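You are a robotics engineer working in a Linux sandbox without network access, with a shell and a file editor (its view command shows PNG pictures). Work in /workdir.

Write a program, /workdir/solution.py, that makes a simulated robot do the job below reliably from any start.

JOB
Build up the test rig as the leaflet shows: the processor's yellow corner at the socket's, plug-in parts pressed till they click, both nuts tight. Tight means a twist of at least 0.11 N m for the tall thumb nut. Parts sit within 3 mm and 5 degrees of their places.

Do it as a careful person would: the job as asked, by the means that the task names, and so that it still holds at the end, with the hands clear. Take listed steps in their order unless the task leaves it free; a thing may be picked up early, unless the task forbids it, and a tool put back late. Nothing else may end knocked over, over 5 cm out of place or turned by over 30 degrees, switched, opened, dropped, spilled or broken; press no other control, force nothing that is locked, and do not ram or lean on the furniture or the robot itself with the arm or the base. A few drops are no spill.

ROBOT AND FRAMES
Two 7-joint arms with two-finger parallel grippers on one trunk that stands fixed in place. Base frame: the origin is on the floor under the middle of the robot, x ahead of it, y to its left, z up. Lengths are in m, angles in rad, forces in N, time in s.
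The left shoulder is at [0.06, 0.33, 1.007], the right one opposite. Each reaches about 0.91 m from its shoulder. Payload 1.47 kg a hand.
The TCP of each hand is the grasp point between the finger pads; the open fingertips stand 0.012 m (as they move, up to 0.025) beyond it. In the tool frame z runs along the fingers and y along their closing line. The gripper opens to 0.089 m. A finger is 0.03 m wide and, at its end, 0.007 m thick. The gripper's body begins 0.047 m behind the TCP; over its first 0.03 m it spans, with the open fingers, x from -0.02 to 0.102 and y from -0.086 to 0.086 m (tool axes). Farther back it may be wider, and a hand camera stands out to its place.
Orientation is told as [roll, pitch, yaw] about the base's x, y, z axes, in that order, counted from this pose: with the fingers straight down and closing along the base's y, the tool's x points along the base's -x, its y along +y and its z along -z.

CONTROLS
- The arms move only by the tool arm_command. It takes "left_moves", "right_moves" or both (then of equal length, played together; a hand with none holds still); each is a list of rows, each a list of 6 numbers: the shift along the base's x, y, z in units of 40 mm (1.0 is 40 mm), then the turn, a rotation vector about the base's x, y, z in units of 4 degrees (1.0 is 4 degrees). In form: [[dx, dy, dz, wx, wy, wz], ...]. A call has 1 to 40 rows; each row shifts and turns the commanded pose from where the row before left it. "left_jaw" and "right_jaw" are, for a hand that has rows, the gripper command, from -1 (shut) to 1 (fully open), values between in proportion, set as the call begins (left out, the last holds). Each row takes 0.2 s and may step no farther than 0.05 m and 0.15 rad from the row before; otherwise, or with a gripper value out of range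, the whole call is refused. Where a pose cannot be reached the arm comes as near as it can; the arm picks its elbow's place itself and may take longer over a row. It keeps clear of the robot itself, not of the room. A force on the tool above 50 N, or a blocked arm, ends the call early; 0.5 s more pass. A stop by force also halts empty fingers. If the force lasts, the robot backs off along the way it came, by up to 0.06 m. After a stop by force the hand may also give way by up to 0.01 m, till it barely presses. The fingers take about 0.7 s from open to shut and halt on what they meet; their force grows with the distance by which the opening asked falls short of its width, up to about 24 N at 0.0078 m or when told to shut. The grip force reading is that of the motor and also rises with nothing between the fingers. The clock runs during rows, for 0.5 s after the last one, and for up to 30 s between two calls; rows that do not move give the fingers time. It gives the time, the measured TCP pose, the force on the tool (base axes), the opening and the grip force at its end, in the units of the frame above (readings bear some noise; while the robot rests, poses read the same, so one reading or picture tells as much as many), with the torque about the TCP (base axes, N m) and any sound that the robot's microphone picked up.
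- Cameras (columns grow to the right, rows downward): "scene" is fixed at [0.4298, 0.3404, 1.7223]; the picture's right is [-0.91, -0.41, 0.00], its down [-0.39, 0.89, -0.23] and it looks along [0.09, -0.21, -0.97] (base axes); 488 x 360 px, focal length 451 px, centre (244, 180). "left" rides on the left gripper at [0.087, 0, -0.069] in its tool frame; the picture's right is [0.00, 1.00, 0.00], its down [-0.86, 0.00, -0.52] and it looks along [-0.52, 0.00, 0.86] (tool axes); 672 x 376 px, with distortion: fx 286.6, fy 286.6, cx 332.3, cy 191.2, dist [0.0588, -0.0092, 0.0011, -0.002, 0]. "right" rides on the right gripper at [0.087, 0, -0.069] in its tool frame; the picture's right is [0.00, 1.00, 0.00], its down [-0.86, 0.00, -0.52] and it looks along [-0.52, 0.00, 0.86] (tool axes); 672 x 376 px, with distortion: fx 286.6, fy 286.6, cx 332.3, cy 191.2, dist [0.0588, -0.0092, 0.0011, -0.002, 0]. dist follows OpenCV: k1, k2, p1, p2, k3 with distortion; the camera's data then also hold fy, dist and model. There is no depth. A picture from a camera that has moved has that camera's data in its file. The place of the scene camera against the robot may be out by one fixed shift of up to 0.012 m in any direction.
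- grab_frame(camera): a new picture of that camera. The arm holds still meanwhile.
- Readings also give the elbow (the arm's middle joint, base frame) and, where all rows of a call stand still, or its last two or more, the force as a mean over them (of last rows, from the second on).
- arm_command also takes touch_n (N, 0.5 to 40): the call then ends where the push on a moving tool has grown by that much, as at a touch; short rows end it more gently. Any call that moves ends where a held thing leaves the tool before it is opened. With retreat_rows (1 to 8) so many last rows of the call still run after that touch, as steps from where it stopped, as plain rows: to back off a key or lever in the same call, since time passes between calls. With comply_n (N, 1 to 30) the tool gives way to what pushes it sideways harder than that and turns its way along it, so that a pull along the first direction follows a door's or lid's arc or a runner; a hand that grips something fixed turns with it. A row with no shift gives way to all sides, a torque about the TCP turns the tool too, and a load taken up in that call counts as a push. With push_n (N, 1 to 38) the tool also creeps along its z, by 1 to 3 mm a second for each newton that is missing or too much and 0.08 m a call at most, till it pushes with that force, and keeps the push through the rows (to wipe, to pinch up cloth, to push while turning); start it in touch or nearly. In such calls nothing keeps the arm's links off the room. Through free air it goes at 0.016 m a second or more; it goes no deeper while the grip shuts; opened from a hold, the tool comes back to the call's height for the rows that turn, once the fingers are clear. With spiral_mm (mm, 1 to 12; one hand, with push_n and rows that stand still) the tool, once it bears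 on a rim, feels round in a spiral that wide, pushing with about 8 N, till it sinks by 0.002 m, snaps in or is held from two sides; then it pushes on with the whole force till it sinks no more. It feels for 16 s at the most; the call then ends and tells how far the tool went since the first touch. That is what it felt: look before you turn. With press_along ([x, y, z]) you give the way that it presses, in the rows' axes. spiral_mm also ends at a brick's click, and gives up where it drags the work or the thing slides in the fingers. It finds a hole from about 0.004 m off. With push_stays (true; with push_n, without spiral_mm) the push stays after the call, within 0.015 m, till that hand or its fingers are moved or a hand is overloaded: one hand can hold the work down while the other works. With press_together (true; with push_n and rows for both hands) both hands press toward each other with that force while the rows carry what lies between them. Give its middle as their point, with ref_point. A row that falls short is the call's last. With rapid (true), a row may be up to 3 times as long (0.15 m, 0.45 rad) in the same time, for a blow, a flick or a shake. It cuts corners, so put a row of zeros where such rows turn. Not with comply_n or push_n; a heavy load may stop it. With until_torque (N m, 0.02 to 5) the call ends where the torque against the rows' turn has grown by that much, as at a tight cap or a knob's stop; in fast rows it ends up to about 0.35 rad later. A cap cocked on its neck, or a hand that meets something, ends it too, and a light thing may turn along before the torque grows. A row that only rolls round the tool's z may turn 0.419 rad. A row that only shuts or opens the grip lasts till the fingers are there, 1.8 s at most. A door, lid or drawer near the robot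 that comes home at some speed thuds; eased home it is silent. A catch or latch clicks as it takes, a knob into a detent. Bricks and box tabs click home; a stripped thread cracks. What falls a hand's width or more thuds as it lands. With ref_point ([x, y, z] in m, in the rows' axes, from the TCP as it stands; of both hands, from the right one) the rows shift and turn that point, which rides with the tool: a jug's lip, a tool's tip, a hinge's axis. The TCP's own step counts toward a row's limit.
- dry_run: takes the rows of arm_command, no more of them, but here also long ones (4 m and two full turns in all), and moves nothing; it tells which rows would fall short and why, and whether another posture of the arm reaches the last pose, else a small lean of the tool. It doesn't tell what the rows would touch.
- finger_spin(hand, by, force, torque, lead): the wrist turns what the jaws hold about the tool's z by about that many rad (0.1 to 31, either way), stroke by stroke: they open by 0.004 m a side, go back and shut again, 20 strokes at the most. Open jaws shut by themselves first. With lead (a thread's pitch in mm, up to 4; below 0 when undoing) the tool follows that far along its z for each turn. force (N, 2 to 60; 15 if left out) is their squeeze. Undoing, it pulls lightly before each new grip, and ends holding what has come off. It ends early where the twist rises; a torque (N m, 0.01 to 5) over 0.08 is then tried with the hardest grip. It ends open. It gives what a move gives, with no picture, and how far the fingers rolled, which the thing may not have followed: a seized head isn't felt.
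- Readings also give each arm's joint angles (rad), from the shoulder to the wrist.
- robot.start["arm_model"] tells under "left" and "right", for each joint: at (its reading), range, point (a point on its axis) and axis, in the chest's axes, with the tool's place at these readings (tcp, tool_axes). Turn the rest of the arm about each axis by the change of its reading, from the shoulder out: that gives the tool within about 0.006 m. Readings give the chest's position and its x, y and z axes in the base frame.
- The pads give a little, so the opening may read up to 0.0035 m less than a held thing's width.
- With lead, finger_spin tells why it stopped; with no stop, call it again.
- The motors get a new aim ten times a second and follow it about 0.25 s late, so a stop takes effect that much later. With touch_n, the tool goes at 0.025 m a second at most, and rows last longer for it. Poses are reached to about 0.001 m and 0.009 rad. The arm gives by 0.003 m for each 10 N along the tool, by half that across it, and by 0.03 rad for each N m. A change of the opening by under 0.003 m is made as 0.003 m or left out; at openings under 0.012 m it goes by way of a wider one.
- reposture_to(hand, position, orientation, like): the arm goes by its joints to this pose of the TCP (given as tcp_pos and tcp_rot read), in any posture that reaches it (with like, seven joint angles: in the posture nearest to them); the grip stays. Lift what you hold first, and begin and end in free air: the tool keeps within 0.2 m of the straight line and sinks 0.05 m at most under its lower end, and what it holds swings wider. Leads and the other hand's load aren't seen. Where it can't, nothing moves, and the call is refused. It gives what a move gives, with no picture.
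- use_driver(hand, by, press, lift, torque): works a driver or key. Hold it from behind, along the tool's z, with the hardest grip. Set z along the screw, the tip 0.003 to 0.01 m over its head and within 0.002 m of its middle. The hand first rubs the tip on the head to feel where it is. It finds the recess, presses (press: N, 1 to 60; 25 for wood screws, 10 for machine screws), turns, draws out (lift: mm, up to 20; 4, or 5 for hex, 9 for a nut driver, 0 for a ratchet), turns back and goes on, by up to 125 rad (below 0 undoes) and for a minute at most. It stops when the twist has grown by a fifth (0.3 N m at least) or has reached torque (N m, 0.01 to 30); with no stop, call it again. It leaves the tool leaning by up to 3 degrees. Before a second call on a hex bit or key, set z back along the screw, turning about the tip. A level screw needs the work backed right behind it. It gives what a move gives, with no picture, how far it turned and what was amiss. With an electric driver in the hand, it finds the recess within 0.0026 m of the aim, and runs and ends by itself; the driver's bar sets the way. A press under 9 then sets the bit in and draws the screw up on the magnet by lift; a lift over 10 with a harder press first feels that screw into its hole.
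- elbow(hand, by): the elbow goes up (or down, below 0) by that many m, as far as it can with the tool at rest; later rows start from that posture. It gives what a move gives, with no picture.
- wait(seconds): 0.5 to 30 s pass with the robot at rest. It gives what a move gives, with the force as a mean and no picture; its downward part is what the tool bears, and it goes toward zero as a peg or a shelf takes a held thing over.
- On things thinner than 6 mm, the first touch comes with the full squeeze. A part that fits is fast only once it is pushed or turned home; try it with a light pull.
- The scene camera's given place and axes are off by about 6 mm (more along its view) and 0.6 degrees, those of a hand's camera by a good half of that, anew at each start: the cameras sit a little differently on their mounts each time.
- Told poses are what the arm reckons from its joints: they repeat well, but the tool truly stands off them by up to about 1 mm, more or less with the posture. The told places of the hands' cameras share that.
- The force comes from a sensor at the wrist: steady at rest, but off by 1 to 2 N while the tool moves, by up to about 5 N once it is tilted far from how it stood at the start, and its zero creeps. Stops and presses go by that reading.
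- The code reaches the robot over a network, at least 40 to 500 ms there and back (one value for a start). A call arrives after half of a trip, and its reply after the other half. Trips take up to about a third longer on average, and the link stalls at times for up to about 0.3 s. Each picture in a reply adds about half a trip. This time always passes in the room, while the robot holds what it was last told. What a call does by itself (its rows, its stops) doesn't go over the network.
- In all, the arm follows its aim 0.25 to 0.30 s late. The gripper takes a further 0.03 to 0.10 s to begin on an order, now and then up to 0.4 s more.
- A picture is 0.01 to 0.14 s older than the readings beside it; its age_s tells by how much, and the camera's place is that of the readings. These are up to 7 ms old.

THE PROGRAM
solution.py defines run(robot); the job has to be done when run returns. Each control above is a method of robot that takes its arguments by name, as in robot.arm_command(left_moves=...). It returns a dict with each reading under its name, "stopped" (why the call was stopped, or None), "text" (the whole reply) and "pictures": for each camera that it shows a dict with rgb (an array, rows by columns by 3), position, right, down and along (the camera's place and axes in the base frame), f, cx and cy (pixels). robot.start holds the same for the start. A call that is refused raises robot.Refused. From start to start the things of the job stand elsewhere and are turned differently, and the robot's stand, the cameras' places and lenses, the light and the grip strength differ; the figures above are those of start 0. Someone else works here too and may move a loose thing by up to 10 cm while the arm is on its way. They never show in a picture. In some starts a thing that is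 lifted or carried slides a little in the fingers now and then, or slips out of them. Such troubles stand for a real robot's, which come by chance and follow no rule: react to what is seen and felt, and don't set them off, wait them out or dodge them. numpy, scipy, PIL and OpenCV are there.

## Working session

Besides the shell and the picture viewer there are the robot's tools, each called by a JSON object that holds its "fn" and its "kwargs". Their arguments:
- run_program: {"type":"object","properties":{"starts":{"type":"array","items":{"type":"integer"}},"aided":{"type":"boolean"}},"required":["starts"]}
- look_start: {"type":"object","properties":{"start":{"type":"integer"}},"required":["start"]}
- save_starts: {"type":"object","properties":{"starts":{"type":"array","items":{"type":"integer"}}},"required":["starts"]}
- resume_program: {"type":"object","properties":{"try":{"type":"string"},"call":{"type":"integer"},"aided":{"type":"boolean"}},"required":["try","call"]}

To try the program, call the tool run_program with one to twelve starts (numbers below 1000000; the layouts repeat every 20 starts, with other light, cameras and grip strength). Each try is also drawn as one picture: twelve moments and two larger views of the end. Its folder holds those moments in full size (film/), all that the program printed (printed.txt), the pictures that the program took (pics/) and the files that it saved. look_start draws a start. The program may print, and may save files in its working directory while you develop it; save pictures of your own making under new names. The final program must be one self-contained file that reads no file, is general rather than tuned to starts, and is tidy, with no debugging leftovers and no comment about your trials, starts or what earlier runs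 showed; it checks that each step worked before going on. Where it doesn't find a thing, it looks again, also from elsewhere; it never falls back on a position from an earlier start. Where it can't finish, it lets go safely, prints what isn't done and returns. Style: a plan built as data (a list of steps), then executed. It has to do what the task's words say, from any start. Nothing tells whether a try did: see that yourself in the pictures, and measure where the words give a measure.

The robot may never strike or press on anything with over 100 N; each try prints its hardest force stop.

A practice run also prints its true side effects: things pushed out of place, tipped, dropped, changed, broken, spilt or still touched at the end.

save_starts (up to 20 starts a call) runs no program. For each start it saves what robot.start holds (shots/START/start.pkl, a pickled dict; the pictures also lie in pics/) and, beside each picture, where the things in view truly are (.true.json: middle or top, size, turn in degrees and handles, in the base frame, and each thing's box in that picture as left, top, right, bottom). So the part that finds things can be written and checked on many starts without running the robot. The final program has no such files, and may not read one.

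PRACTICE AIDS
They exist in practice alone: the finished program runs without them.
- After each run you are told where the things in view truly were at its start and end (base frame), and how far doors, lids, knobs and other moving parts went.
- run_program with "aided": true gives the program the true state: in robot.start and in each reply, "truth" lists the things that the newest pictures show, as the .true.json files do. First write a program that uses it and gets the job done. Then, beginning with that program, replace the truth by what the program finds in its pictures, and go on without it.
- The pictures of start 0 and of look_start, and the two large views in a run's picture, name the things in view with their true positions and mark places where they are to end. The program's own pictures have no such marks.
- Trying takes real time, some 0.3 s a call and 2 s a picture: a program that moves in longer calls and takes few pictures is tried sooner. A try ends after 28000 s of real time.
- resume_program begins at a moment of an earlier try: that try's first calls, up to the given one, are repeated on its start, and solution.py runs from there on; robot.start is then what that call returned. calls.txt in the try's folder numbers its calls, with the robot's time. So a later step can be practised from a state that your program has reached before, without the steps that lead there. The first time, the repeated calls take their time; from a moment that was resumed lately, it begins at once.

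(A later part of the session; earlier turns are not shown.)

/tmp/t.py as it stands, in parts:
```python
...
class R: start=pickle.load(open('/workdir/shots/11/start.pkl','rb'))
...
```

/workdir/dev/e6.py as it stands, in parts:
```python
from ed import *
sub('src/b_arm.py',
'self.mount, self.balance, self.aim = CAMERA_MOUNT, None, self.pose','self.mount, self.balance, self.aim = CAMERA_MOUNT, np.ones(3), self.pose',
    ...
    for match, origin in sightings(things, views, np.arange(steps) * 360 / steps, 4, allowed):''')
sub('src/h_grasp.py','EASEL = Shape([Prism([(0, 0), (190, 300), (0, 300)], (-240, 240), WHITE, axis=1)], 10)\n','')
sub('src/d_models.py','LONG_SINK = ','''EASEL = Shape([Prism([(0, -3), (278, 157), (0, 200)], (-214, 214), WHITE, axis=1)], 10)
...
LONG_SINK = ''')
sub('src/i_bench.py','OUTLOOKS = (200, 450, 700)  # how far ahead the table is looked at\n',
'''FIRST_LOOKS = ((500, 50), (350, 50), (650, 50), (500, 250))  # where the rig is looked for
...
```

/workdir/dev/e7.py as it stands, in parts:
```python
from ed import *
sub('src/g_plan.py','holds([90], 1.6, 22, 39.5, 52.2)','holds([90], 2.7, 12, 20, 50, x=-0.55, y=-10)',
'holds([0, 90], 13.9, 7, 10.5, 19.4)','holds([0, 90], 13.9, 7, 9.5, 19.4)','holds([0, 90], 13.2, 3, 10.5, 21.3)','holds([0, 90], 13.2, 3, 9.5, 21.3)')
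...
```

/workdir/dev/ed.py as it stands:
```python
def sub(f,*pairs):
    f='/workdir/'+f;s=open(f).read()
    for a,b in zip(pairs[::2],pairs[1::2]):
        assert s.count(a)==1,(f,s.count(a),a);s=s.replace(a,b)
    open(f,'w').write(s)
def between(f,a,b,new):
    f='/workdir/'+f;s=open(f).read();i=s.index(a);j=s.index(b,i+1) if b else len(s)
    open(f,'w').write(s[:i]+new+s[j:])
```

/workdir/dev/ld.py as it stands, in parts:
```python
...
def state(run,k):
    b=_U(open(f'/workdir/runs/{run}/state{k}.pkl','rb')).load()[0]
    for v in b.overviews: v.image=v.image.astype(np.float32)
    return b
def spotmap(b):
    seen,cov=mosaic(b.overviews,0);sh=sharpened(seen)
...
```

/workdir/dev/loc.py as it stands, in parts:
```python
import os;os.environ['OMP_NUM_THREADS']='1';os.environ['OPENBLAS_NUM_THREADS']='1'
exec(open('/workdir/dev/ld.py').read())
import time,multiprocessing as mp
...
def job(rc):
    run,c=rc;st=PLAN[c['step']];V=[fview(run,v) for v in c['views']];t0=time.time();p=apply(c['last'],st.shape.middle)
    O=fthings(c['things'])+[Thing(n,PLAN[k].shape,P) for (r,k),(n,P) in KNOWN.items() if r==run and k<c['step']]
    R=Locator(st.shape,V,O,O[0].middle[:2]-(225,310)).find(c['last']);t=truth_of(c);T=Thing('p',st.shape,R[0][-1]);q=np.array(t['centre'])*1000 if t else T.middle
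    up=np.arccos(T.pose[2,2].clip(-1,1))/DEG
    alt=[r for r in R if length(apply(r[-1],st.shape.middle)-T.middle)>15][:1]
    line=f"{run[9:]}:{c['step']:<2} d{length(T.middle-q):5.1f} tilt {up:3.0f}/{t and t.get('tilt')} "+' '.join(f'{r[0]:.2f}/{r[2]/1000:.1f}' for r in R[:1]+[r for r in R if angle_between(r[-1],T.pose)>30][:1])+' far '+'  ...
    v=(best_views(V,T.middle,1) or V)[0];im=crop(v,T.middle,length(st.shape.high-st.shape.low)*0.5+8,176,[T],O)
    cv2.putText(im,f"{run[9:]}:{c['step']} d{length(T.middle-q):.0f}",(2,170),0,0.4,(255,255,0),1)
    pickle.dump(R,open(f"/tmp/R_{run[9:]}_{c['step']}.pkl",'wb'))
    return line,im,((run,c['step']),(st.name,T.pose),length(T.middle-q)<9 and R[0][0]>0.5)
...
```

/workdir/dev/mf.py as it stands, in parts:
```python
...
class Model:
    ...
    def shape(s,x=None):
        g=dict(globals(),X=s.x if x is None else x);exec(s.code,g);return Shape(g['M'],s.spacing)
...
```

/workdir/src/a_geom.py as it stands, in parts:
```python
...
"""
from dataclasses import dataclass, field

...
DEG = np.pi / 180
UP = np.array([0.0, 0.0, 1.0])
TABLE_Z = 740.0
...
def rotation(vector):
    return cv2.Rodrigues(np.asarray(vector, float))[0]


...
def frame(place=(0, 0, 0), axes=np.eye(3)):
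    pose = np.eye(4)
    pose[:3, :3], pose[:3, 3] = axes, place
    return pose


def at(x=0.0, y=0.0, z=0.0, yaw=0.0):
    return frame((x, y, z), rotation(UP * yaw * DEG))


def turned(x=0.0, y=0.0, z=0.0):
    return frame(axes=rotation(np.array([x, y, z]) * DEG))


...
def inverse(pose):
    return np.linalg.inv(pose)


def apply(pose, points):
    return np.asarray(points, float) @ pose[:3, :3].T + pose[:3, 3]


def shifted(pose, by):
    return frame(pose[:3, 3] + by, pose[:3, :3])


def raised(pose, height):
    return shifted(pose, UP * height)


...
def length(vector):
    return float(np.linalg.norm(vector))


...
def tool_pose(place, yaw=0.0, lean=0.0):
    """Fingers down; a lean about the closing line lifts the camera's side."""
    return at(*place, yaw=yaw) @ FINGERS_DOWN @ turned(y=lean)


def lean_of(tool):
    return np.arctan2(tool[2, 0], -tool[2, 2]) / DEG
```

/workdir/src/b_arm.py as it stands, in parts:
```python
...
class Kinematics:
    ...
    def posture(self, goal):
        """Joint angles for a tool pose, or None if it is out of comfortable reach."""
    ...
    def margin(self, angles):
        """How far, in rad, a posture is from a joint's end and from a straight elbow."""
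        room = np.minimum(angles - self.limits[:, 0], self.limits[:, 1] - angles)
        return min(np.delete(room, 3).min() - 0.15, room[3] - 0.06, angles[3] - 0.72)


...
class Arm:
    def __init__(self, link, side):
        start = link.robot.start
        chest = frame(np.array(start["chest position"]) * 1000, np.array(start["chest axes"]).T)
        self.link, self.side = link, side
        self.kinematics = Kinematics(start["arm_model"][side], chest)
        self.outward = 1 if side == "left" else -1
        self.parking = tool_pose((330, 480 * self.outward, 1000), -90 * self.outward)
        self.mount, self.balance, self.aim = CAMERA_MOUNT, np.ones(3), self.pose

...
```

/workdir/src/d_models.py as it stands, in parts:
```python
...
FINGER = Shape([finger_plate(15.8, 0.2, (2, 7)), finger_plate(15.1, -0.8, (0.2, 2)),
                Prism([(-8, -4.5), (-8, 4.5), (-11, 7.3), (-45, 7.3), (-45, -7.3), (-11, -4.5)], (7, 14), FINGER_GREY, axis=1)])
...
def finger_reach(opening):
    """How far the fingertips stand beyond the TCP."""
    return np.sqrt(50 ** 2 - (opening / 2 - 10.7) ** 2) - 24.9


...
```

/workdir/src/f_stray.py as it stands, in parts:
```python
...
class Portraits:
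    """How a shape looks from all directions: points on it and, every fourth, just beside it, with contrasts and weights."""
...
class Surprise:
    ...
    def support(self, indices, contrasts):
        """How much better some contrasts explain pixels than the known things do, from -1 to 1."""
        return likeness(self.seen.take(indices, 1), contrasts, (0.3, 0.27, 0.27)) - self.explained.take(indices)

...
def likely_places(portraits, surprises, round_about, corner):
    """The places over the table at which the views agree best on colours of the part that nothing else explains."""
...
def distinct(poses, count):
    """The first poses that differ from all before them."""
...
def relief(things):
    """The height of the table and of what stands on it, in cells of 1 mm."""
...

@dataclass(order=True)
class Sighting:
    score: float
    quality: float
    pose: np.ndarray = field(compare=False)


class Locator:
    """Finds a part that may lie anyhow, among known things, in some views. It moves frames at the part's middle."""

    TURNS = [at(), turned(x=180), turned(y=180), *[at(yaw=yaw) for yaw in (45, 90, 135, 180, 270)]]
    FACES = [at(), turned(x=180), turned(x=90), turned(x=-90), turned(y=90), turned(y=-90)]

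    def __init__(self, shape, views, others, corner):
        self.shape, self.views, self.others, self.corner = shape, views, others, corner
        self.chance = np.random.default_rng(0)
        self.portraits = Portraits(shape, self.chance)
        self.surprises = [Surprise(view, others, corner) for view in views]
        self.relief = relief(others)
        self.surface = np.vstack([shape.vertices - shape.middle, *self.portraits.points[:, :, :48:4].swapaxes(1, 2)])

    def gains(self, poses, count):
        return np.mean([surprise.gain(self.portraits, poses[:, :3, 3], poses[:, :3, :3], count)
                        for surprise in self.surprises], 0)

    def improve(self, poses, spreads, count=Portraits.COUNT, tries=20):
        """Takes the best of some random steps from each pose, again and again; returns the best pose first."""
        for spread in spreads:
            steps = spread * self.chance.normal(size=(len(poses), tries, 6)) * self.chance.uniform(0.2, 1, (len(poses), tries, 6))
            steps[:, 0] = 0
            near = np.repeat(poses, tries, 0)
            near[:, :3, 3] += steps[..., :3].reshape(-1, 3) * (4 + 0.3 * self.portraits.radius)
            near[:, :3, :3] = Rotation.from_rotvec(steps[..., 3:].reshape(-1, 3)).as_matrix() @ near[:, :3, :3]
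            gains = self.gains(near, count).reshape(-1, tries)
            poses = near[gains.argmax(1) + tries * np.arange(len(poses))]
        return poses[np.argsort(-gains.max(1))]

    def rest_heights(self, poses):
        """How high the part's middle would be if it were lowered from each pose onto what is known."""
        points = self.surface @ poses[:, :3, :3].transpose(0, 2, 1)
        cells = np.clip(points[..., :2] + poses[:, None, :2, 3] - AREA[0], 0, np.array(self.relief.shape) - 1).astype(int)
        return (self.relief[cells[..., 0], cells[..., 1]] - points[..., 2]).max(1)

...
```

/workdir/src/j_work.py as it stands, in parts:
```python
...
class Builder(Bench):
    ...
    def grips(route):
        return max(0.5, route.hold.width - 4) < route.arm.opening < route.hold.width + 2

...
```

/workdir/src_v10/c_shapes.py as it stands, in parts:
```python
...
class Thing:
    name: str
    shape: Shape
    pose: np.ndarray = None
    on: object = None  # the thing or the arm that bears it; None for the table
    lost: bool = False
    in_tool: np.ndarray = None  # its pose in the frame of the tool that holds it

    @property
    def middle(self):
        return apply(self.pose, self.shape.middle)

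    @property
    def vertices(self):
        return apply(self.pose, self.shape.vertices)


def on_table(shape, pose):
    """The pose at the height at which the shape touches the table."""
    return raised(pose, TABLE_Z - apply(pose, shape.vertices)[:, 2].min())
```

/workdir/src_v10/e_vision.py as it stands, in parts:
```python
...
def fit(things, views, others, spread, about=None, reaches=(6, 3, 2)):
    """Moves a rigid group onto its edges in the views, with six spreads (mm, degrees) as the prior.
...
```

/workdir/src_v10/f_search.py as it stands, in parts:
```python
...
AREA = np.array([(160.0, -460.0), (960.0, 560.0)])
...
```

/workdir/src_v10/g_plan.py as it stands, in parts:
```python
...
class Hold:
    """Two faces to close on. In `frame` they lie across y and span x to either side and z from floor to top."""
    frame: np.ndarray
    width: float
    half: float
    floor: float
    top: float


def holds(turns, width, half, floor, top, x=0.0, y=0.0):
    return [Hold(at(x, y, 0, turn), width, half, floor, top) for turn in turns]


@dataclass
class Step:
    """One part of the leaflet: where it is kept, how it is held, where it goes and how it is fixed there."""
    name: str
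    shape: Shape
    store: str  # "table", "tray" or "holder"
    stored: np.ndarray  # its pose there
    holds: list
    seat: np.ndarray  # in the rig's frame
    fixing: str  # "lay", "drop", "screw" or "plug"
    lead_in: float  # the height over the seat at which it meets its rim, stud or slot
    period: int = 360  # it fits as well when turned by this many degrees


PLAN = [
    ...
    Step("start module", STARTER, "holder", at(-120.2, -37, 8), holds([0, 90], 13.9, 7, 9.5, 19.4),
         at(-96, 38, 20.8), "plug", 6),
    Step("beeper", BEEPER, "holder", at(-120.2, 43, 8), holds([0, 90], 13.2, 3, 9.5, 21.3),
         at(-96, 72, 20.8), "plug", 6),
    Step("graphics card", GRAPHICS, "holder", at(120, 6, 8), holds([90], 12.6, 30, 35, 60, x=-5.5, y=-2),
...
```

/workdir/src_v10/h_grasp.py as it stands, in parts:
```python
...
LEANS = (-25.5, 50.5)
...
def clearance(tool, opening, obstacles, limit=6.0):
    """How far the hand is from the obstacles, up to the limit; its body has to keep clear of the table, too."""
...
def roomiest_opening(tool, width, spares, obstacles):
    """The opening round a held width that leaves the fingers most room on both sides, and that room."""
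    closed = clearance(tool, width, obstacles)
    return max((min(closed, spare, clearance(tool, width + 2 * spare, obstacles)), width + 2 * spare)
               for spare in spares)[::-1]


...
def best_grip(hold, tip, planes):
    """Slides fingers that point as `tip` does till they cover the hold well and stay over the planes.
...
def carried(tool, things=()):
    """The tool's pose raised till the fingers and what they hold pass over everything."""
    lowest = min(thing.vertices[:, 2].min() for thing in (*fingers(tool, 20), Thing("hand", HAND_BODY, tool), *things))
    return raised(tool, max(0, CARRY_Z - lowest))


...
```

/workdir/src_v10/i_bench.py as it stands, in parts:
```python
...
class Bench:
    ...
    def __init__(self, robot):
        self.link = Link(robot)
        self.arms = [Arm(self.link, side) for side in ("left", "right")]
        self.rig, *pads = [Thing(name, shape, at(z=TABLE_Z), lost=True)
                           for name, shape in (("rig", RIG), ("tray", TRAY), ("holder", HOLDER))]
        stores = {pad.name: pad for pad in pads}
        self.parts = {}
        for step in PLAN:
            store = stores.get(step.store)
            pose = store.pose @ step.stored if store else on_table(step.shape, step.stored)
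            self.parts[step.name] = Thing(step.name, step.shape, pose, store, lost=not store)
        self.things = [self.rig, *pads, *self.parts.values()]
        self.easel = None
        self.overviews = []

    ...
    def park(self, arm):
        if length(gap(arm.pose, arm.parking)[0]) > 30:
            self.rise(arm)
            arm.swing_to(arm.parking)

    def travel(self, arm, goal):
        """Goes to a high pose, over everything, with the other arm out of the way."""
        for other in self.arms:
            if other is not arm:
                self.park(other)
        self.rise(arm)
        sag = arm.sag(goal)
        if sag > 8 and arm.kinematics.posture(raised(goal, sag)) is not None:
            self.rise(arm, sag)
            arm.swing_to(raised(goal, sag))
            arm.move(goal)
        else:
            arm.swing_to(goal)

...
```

View /workdir/v/o.png

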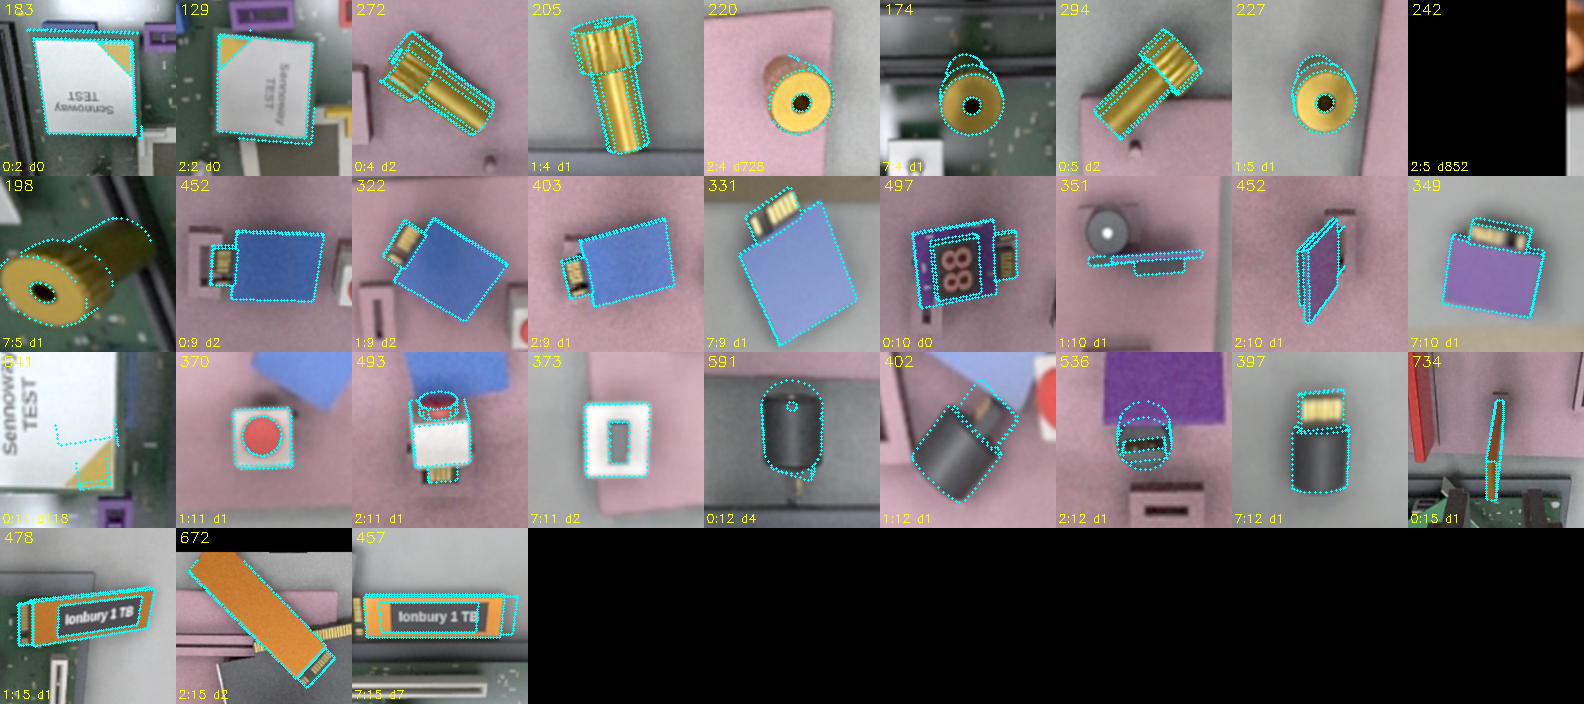

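```bash
cd /workdir && cat > dev/x.py <<'E'
from ed import *
between('src/f_stray.py','    def rest_heights',None,'''    def rest_heights(self, poses, ground):
        """How high the part's middle would be if it were lowered from each pose onto the ground."""
        points = self.surface @ poses[:, :3, :3].transpose(0, 2, 1) + poses[:, None, :3, 3]
        return poses[:, 2, 3] - headroom(ground, points).min(1)

    def toppled(self, pose, steps):
        """The pose after the part has been let tip, by some steps of 3 degrees, as long as that lowers it."""
        tips = [np.eye(3), *[rotation(3 * DEG * np.array([np.cos(way), np.sin(way), 0])) for way in np.arange(16) * np.pi / 8]]
        for _ in range(steps):
            near = np.array([frame(pose[:3, 3], tip @ pose[:3, :3]) for tip in tips])
            heights = self.rest_heights(near, self.widened)
            pose = raised(near[heights.argmin()], heights.min() - pose[2, 3])
        return pose

    def fitted(self, pose):
        """The nearest pose that fits the edges, with how strongly edges, colours and gravity speak for it."""
        part = Thing("part", self.shape, pose @ at(*-self.shape.middle))
        seen = fit([part], self.views, self.others, (3, 3, 3, 8, 8, 8), reaches=(6, 3, 2))
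        pose = seen.motion @ pose
        unrest = max(pose[2, 3] - self.toppled(pose, 6)[2, 3], self.rest_heights(pose[None], self.narrowed)[0] - pose[2, 3])
        score = (seen.quality - 0.4) * seen.count * max(self.gains(pose[None], Portraits.COUNT)[0], 1)
        return Sighting(score * np.clip(1.35 - 0.25 * unrest, 0.3, 1), seen.quality, pose)

    def find(self, last_pose):
        """The best sighting round about the place where the part was last."""
        last = last_pose @ at(*self.shape.middle)
        lying = [at(*place, yaw) @ face for place in likely_places(self.portraits, self.surprises, last[:2, 3], self.corner)
                 for face in self.FACES for yaw in range(0, 360, 45)]
        lying = self.improve(np.array(lying), (0.6, 0.6, 0.5, 0.4, 0.3, 0.2), 60)
        lying = self.improve(np.array(distinct(lying, 40)), np.geomspace(0.4, 0.06, 10))
        fallen = [shifted(last, (x, y, TABLE_Z + height - last[2, 3]))
                  for x in (-20, 0, 20) for y in (-20, 0, 20) for height in range(5, 75, 10)]
        fallen = self.improve(np.array(fallen), np.geomspace(0.25, 0.05, 10))
        found = sorted(map(self.fitted, distinct(lying, 7) + distinct(fallen, 3)), reverse=True)
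        found += [self.fitted(self.toppled(pose, 20)) for pose in distinct([seen.pose for seen in found], 3)]
        return self.refine(max(found).pose @ at(*-self.shape.middle))

    def refine(self, pose):
        """The best sighting near a pose; the part is taken to be turned over only if that fits clearly better."""
        best = self.fitted(pose @ at(*self.shape.middle))
        bases = distinct([best.pose, self.toppled(best.pose, 20)], 2)
        turned_over = self.improve(np.vstack([base @ self.TURNS for base in bases])[1:], np.geomspace(0.15, 0.04, 8))
        rival = max(map(self.fitted, turned_over[:9]))
        best = rival if rival.score > best.score + 0.05 * abs(best.score) else best
        return Sighting(best.score, best.quality, best.pose @ at(*-self.shape.middle))


''')
sub('src/f_stray.py','''        self.relief = relief(others)
''','''        self.widened, self.narrowed = (change(relief(others), np.ones((5, 5))) for change in (cv2.dilate, cv2.erode))
''','''@dataclass(order=True)''','''def headroom(ground, points):
    """How far points are over a relief."""
    cells = np.clip(points[..., :2] - AREA[0], 0, np.array(ground.shape) - 1).astype(int)
    return points[..., 2] - ground[cells[..., 0], cells[..., 1]]


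@dataclass(order=True)''')
sub('src/a_geom.py','import dataclass, field','import dataclass, field, replace')
sub('src/c_shapes.py','''    in_tool: np.ndarray = None  # its pose in the frame of the tool that holds it
''','''    in_tool: np.ndarray = None  # its pose in the frame of the tool that holds it
    views: list = ()  # of a part that has gone astray, those in which it was found
''')
sub('src/g_plan.py','''    period: int = 360  # it fits as well when turned by this many degrees
''','''    period: int = 360  # it fits as well when turned by this many degrees
    button_on_top: bool = False
''','''at(-96, 38, 20.8), "plug", 6)''','''at(-96, 38, 20.8), "plug", 6, 180, button_on_top=True)''','''at(-96, 72, 20.8), "plug", 6)''','''at(-96, 72, 20.8), "plug", 6, 180)''')
between('src/h_grasp.py','@dataclass\nclass Route',None,'''@dataclass
class Route:
    """One way to hold a part and to get it somewhere."""
    cost: float
    grip: np.ndarray  # the tool in the part's frame
    width: float  # between the pads
    opening: float  # to take it
    grounded: bool = False  # the fingertips have to reach down to what the part lies on
    arm: Arm = None
    target: np.ndarray = None  # where the part is let go or handed over
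    release: float = None  # the opening to let go of it
    seat: np.ndarray = None  # the part's seat in the rig's frame, if the route leads there
    onward: object = None  # the route of the arm that takes the part over


def cost_of(route):
    return route.cost if route else np.inf


def workable(tool, roll=0.3):
    return abs(tool[2, 1]) < roll and tool[2, 2] < 0 and LEANS[0] < lean_of(tool) < LEANS[1]


def slant(tool):
    """What it costs that the fingers do not point straight down."""
    return (np.arccos(np.clip(-tool[2, 2], -1, 1)) / DEG / 20) ** 2


def strain(arm, tool, others=()):
    """How awkward it is for an arm to bring its tool to a pose and to some others."""
    margins = []
    for goal in (tool, *others):
        angles = arm.kinematics.posture(goal)
        if angles is None:
            return np.inf
        margins.append(arm.kinematics.margin(angles))
    return 0.06 / (min(margins) + 0.05) + max(0, -tool[1, 3] * arm.outward) / 400


def lifting(arm, part, pose, grip):
    """How awkward it is to hold a part at a pose and to lift it from there."""
    return strain(arm, pose @ grip, [raised(carried(pose @ grip, [Thing(part.name, part.shape, pose)]), 10)])


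def placed(route, part, poses, obstacles, bound=np.inf):
    """The route led on to the best of some (cost, pose of the part), or None if it would cost more than the bound."""
    best = None
    for cost, pose in sorted(poses, key=lambda entry: entry[0]):
        cost += route.cost
        if cost < bound:
            cost += lifting(route.arm, part, pose, route.grip)
        if cost < bound:
            release, spare = roomiest_opening(pose @ route.grip, route.width, (4, 2.5, 1.5), obstacles)
            if spare > 0.5 and cost + 0.5 / spare < bound:
                bound = cost + 0.5 / spare
                best = replace(route, cost=bound, target=pose, release=release)
    return best


def by_holds(part, step, arms, obstacles, targets):
    """The cheapest route that takes a part by one of its holds, or None.

    `targets(hold, tip)` gives the plane that the fingers have to stay over, and a list of (cost, pose of the part).
    """
    options = []
    for hold in step.holds:
        for flip in (0, 180):
            for angle in range(-180, 180, 5):
                tip = hold.pointing(flip, angle)
                if workable(part.pose @ tip, 0.65):
                    plane, poses = targets(hold, tip)
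                    if poses:
                        options.append((slant(part.pose @ tip) + min(cost for cost, _ in poses), poses, hold, tip, plane))
    best, resting = None, [support(part.shape, part.pose)] if part.on is None else []
    for least, poses, hold, tip, plane in sorted(options, key=lambda option: option[0]):
        if least > cost_of(best):
            break
        grip, area = best_grip(hold, tip, [plane, *resting])
        if area < 25:
            continue
        efforts = {arm: lifting(arm, part, part.pose, grip) for arm in arms}
        if min(efforts.values()) == np.inf:
            continue
        opening, room = roomiest_opening(part.pose @ grip, hold.width, (7, 4, 2.5), obstacles)
        for arm in arms if room > 1.2 else ():
            cost = slant(part.pose @ tip) + 100 / area + 1.5 / room + efforts[arm]
            best = placed(Route(cost, grip, hold.width, opening, arm=arm), part, poses, obstacles, cost_of(best)) or best
    return best


def to_seat(step, rig):
    height = step.lead_in if step.fixing in ("drop", "screw") else 0
    poses = [rig.pose @ step.seat @ at(0, 0, height, yaw) for yaw in range(0, 360, step.period)]

    def targets(hold, tip):
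        allowed = workable(tip, 0.05) and (step.fixing not in ("drop", "screw") or slant(tip) < 0.01)
        return hold and (UP, hold.floor), [(slant(tip), pose) for pose in poses if allowed]

    return targets


def to_table(shape, resting, spots):
    """Onto free spots, let go so little tilted that the part falls into the given resting attitude."""
    def targets(_, tip):
        lean = lean_of(resting @ tip)
        tilt = np.clip(np.clip(lean, LEANS[0] + 0.5, LEANS[1] - 0.5) - lean, -20, 20)
        attitude = resting @ frame(axes=rotation(tip[:3, 1] * tilt * DEG))
        if not workable(attitude @ tip):
            return None, []
        middle = apply(attitude, shape.middle)
        return support(shape, attitude), [
            (cost + abs(tilt) / 10 + slant(attitude @ tip), on_table(shape, at(*spot, 0, yaw) @ shifted(attitude, -middle)))
            for cost, spot in spots for yaw in range(0, 360, 45)]

    return targets


''')
sub('src/g_plan.py','''    top: float


def holds''','''    top: float

    def pointing(self, flip, lean):
        """The pose of fingertips that point at the middle of the hold."""
        return self.frame @ tool_pose((0, 0, (self.floor + self.top) / 2), flip, lean)


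def holds''')
E
cd dev && python x.py && cd .. && cat > src/h_pinch.py <<'E'
# ---------------------------------------------------------------- parts that lie the wrong way

FINGER_END = FINGER.points[FINGER.points[:, 2] > -22][::2]
MEETING_HEIGHT = 1020


def pinch_axes(pose, button_on_top):
    """The tool's axes for all ways to come from above at a part, closing along or across one of its own axes."""
    lines = []
    for line in (*pose[:3, :3].T, *np.cross(pose[:3, :3].T, UP)):
        if length(line) > 0.4 and abs(line[2]) < 0.6 and not (button_on_top and abs(line @ pose[:3, 2]) > 0.3):
            if all(abs(line @ other) < 0.998 * length(line) for other in lines):
                lines.append(line / length(line))
    for line in (*lines, *-np.array(lines)):
        down = line * line[2] - UP
        down /= length(down)
        for lean in (-24, -12, 0, 12, 24, 36, 48):
            yield frame(axes=np.c_[np.cross(line, down), line, down]) @ turned(y=lean)


def outline(points, levels):
    """For points sorted by depth: their least and greatest y above each level."""
    last = np.maximum(np.searchsorted(points[:, 2], levels) - 1, 0)
    return np.c_[np.minimum.accumulate(points[:, 1])[last], np.maximum.accumulate(points[:, 1])[last]]


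def pinches_at(axes, points, middle, ground):
    """The pinches of fingers that go down at x = 0, with the part's points, sorted by depth, in the frame `axes`."""
    on_pad, near_pad = points[np.abs(points[:, 0]) < 12.5], points[np.abs(points[:, 0]) < 17.5]
    if len(on_pad) < 6:
        return
    levels = np.arange(on_pad[0, 2] + 1.5, min(on_pad[-1, 2] + 6, near_pad[0, 2] + 30), 0.25)
    ends = outline(on_pad, levels - 1.4)
    sure = np.abs(ends - outline(near_pad, levels + 0.6)).max(1) < 0.3
    for run in np.split(np.flatnonzero(sure), np.flatnonzero(np.diff(np.flatnonzero(sure)) > 1) + 1):
        if not len(run) or not 1.3 < np.ptp(ends[run[0]]) < 76:
            continue
        low, high = ends[run[0]]
        for spare in (5, 2.5):
            tips = np.vstack([FINGER_END * (1, way, 1) + (0, end + way * step, 0)
                              for way, end in ((-1, low), (1, high)) for step in (0, spare)])
            room = np.minimum.accumulate(headroom(ground, apply(axes, tips) + levels[run, None, None] * axes[:3, 2]).min(1))
            if room[0] < 0:
                continue
            bites = levels[run] - levels[run[0]] + 0.4
            costs = np.where(room < 0, np.inf, 4 / np.minimum(bites, 9) + 0.4 * (room < 1.5) + 0.5 * (bites > bites[-1] - 0.7))
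            depth = levels[run[costs.argmin()]]
            held = on_pad[on_pad[:, 2] < depth - 1]
            one, other = (held[np.abs(held[:, 1] - end) < 0.5][:, ::2] for end in (low, high))
            shared = np.minimum(one.max(0), other.max(0)) - np.maximum(one.min(0), other.min(0))
            skew = length(np.minimum(shared, 0)) / (high - low)
            if shared[0] > 1.5 and skew < 0.45:
                lever = length((one.mean(0) + other.mean(0)) / 2 - middle[::2])
                yield (costs.min() + 3 / spare + 4 * skew + (3 + lever / 3) / (length(np.maximum(shared, 0)) + 1),
                       axes @ at(0, (low + high) / 2, depth - finger_reach(high - low)), high - low, spare,
                       room[costs.argmin()] < 1.5)


def pinches(part, step, obstacles):
    """All the ways to pinch a part wherever it offers two sides, the cheapest first."""
    ground, routes = cv2.dilate(relief(obstacles), np.ones((3, 3))), []
    for axes in pinch_axes(part.pose, step.button_on_top):
        axes = shifted(axes, part.middle)
        points = apply(inverse(axes) @ part.pose, part.shape.points)
        points = points[points[:, 2].argsort()]
        for side in np.arange(points[:, 0].min() - 10, points[:, 0].max() + 10, 2 + np.ptp(points[:, 0]) / 40):
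            routes += [Route(cost + slant(tool) / 2, inverse(part.pose) @ tool, width, width + 2 * spare, grounded)
                       for cost, tool, width, spare, grounded
                       in pinches_at(axes @ at(side), points - (side, 0, 0), np.array([-side, 0, 0]), ground)]
    return sorted(routes, key=cost_of)


def taken_by(arm, route, part, obstacles):
    """A pinch given to an arm, or None if that arm cannot make it."""
    effort = lifting(arm, part, part.pose, route.grip)
    tool = part.pose @ route.grip @ at(z=-3)
    if effort < np.inf and min(clearance(tool, opening, obstacles) for opening in (route.width, route.opening)) > 0.8:
        return replace(route, cost=route.cost + effort, arm=arm)
    return None


def by_pinches(part, routes, arms, obstacles, targets):
    """The cheapest of the pinches that leads to one of the targets, or None."""
    best = None
    for route in routes[:400]:
        if route.cost + 1.5 > cost_of(best):
            break
        poses = targets(None, route.grip)[1]
        for arm in arms if poses else ():
            taken = taken_by(arm, route, part, obstacles)
            best = taken and placed(taken, part, poses, obstacles, cost_of(best)) or best
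    return best


def seatings(part, step, arms, rig, obstacles):
    """The routes to the seat for a part that could be taken from any side, with deep and with shallow grips."""
    routes, targets = [], to_seat(step, rig)
    for hold in step.holds:
        for floor in np.arange(hold.floor, max(hold.floor + 1, hold.top - 4.5), max(2, (hold.top - hold.floor - 5) / 4)):
            for tip in [hold.pointing(flip, lean) for flip in (0, 180) for lean in (0, -20, 20)]:
                poses = targets(hold, tip)[1]
                grip, area = best_grip(hold, tip, [(UP, floor)]) if poses else (None, 0)
                routes += [placed(Route(150 / area, grip, hold.width, hold.width + 10, arm=arm), part, poses, obstacles)
                           for arm in arms if area > 15]
    return [route for route in routes if route]


class Hands:
    """Hands on one part, as boxes that hold them shut and open, to tell how near they come to another."""

    BOX_EDGES = np.unique([np.roll((along, a, b), k) for along in np.linspace(0, 1, 5)
                           for a in (0, 1) for b in (0, 1) for k in range(3)], axis=0)

    def __init__(self, routes):
        self.grips = np.float32([route.grip for route in routes])
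        self.boxes = np.float32([self.half(route.width / 2, route.opening / 2, finger_reach(route.width)) for route in routes])
        low, high = self.boxes[:, :, :1], self.boxes[:, :, 1:]
        points = (low + self.BOX_EDGES * (high - low)).reshape(len(routes), -1, 3)
        points = np.hstack([points, points * (1, -1, 1)])
        self.points = np.float32(points @ self.grips[:, :3, :3].transpose(0, 2, 1) + self.grips[:, None, :3, 3])

    @staticmethod
    def half(inner, outer, tip):
        return [[(-15.8, inner, tip - 42), (15.8, outer + 7, tip)], [(-7.3, inner, tip - 45), (7.3, outer + 14, tip - 8)],
                [(-17, 0, -47), (17, outer + 35, tip - 39)], [(-22, 0, -77), (104, 88, -45)],
                [(-50, 0, -170), (112, 72, -75)]]

    def distances(self, points):
        local = ((points - self.grips[:, None, :3, 3]) @ self.grips[:, :3, :3]).transpose(2, 0, 1)[:, :, None]
        local[1] = np.abs(local[1])
        low, high = self.boxes.transpose(2, 3, 0, 1)[..., None]
        return np.maximum(low - local, local - high).max(0).min((1, 2))

    def gaps(self, other):
        return np.minimum(self.distances(other.points), other.distances(self.points))


def meeting(part, giving, taking, easel):
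    """The cheapest pose in the air at which both arms reach a part, as (cost, pose)."""
    toward_giver = np.array([0, giving.arm.outward, 0])
    along, across = taking.grip[:3, 2], np.cross(taking.grip[:3, 2], giving.grip[:3, 2] + 0.01 * taking.grip[:3, 0])
    across = across / length(across)
    best = (np.inf, None)
    for tilt in (20, 45, 70, 90):
        down = np.sin(tilt * DEG) * toward_giver - np.cos(tilt * DEG) * UP
        ahead = np.cross(UP, toward_giver)
        attitude = np.c_[down, -ahead, np.cross(ahead, down)] @ np.c_[along, across, np.cross(along, across)].T
        for x, roll, yaw in ((430, 0, 0), (430, 35, 0), (430, -35, 0), (370, 0, 25), (370, 0, -25)):
            pose = at(x, 0, MEETING_HEIGHT, yaw) @ turned(y=roll) @ frame(axes=attitude) @ at(*-part.shape.middle)
            cost = (tilt / 60) ** 2 + abs(roll + yaw) / 100
            for route in (giving, taking):
                tool = pose @ route.grip
                if cost < best[0]:
                    clear = clearance(tool, route.opening, [easel], 30) >= 30 and np.allclose(carried(tool), tool)
                    cost += strain(route.arm, tool, [tool @ at(z=-90)]) + (route is giving) * slant(tool) / 40 if clear else np.inf
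            best = min(best, (cost, pose), key=lambda entry: entry[0])
    return best


def by_handover(part, routes, onward, obstacles, easel):
    """The cheapest of the pinches from which the other arm can take the part over for one of the onward routes."""
    best, takers, tried = None, onward and Hands(onward), 0
    for route in routes if onward else ():
        if route.cost + min(map(cost_of, onward)) + 2 > cost_of(best) or tried > (8 if best else 60):
            break
        gaps = takers.gaps(Hands([route]))
        costs = np.where(gaps > 1.5, [taking.cost for taking in onward] + 4 / np.clip(gaps, 1, 8), np.inf)
        for giver in {taking.arm.other for taking, cost in zip(onward, costs) if route.cost + cost + 1 < cost_of(best)}:
            giving = taken_by(giver, route, part, obstacles)
            for k in [k for k in costs.argsort() if giving and onward[k].arm is not giver and costs[k] < np.inf][:2]:
                effort, pose = meeting(part, giving, onward[k], easel)
                tried += 1
                if giving.cost + costs[k] + effort < cost_of(best):
                    best = replace(giving, cost=giving.cost + costs[k] + effort, target=pose, release=route.opening, onward=onward[k])
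    return best


E
python - <<'E'
import sys;sys.path.insert(0,'/workdir/dev')
from ed import *
sub('src/i_bench.py','''        self.arms = [Arm(self.link, side) for side in ("left", "right")]
''','''        left, right = self.arms = [Arm(self.link, side) for side in ("left", "right")]
        left.other, right.other = right, left
''','''        for other in self.arms:
            if other is not arm:
                self.park(other)
''','''        self.park(arm.other)
''')
sub('src/b_arm.py','self.link, self.side = link, side','self.link, self.side, self.other = link, side, None')
sub('dev/loc.py',".find(c['last'])",".find(c['last']);R=[(R.quality,0,R.score,R.pose)]")
sub('dev/ld.py',"    return b\n","    b.arms[0].other,b.arms[1].other=b.arms[::-1]\n    return b\n")
E
cd dev; rm known.pkl; python loc.py > /tmp/loc.txt 2>&1;  python loc.py :11 :12 :13 :14 :15 >> /tmp/loc.txt; cut -c1-42 /tmp/loc.txt | paste - - -
```

```text
0:0  d  1.2 tilt  90/90 0.93/269.0 far  23	0:1  d  0.2 tilt   0/0 0.75/585.6 far  24s	2:1  d  0.5 tilt   0/0 0.84/424.2 far  28s
0:2  d  0.3 tilt   2/2 0.80/314.8 far  15s	2:2  d  0.5 tilt  15/16 0.79/316.9 far  17	0:3  d  1.3 tilt   0/0 0.91/1321.7 far  24
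2:3  d  0.5 tilt   0/0 0.91/1477.2 far  24	0:4  d  1.5 tilt  83/84 0.80/26.2 far  19s	1:4  d  1.3 tilt  83/84 0.92/93.0 far  16s
2:4  d728.3 tilt   1/0 0.90/3.7 far  13s	7:4  d  1.2 tilt   1/0 0.69/28.3 far  11s	0:5  d  1.6 tilt 105/104 0.81/90.2 far  10
1:5  d 83.7 tilt  84/0 0.90/126.3 far  12s	2:5  d791.9 tilt 172/0 0.64/0.0 far  8s	7:5  d  1.1 tilt   2/0 0.77/17.1 far  17s
0:6  d  0.0 tilt   3/None 0.74/524.8 far  	1:6  d  0.0 tilt   0/None 0.83/497.1 far  	2:6  d  0.0 tilt   0/None 0.99/1187.7 far 
7:6  d  0.0 tilt   0/None 0.79/561.4 far  	0:7  d  0.8 tilt   2/3 0.91/103.3 far  15s	2:7  d  1.2 tilt   1/0 0.96/147.6 far  16s
0:8  d  0.7 tilt   3/2 0.95/133.1 far  15s	1:8  d  1.1 tilt 102/104 0.86/2536.5 far  	2:8  d  1.1 tilt  17/17 0.86/313.4 far  19
7:8  d  1.3 tilt  71/72 0.96/2895.3 far  2	0:9  d  1.6 tilt  95/98 0.77/64.8 far  11s	1:9  d  1.7 tilt  91/90 0.88/173.5 far  16
2:9  d  0.6 tilt 100/99 0.88/120.6 far  10	7:9  d  1.5 tilt  91/90 0.80/111.6 far  11	0:10 d  0.3 tilt  74/75 0.80/80.6 far  9s
1:10 d  0.7 tilt  90/90 0.81/45.8 far  9s	2:10 d  0.7 tilt  20/19 0.88/61.3 far  5s	7:10 d  0.9 tilt  90/90 0.81/44.3 far  6s
0:11 d146.2 tilt  33/90 0.26/-0.0 far  11s	1:11 d  0.8 tilt  28/28 0.86/40.3 far  14s	2:11 d  1.3 tilt  86/88 0.76/44.0 far  13s
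7:11 d  1.6 tilt 180/180 0.80/24.2 far  13	0:12 d  4.2 tilt  47/90 0.75/5.9 far  14s	1:12 d  0.6 tilt  91/90 0.78/17.7 far  13s
2:12 d  6.9 tilt   1/180 0.76/3.9 far  9s	7:12 d  1.4 tilt  86/90 0.90/43.0 far  10s	0:13 d 28.4 tilt  71/0 0.40/0.5 far  21s
1:13 d  0.7 tilt  38/38 0.65/1128.6 far  1	2:13 d  0.6 tilt  59/60 0.71/1888.4 far  1	7:13 d  1.1 tilt  82/84 0.60/1104.5 far  1
0:14 d  0.7 tilt  88/88 0.81/544.4 far  12	2:14 d  0.6 tilt  89/90 0.66/53.6 far  9s	7:14 d  1.1 tilt  96/97 0.65/195.3 far  8s
0:15 d  1.1 tilt   2/3 0.89/11.2 far  8s	1:15 d  0.5 tilt 115/114 0.96/541.8 far  1	2:15 d  5.9 tilt  73/107 0.85/244.3 far  8
7:15 d  1.5 tilt  90/90 0.95/635.2 far  9s	0:11 d119.4 tilt  94/90 0.40/0.0 far  7s	1:11 d  1.1 tilt  28/28 0.87/43.3 far  7s
2:11 d  1.1 tilt  84/88 0.81/15.9 far  7s	7:11 d  1.6 tilt 180/180 0.80/24.2 far  5s	0:12 d  4.2 tilt  47/90 0.75/5.9 far  5s
1:12 d  0.5 tilt  92/90 0.77/16.6 far  6s	2:12 d  6.9 tilt   1/180 0.76/3.9 far  7s	7:12 d  1.4 tilt  88/90 0.89/40.1 far  7s
0:13 d  1.1 tilt   0/0 0.86/482.6 far  15s	1:13 d  0.7 tilt  38/38 0.65/1128.6 far  1	2:13 d  0.6 tilt  59/60 0.71/1888.4 far  1
7:13 d  1.1 tilt  82/84 0.60/1104.5 far  1	0:14 d  0.7 tilt  88/88 0.81/544.4 far  11	2:14 d  0.6 tilt  90/90 0.68/194.9 far  9s
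7:14 d  1.1 tilt  96/97 0.65/195.8 far  6s	0:15 d  0.9 tilt   2/3 0.94/12.6 far  6s	1:15 d  0.5 tilt 115/114 0.96/541.8 far  9
2:15 d  2.4 tilt 107/107 0.91/76.6 far  7s	7:15 d  1.5 tilt  90/90 0.97/635.5 far  9s	
```

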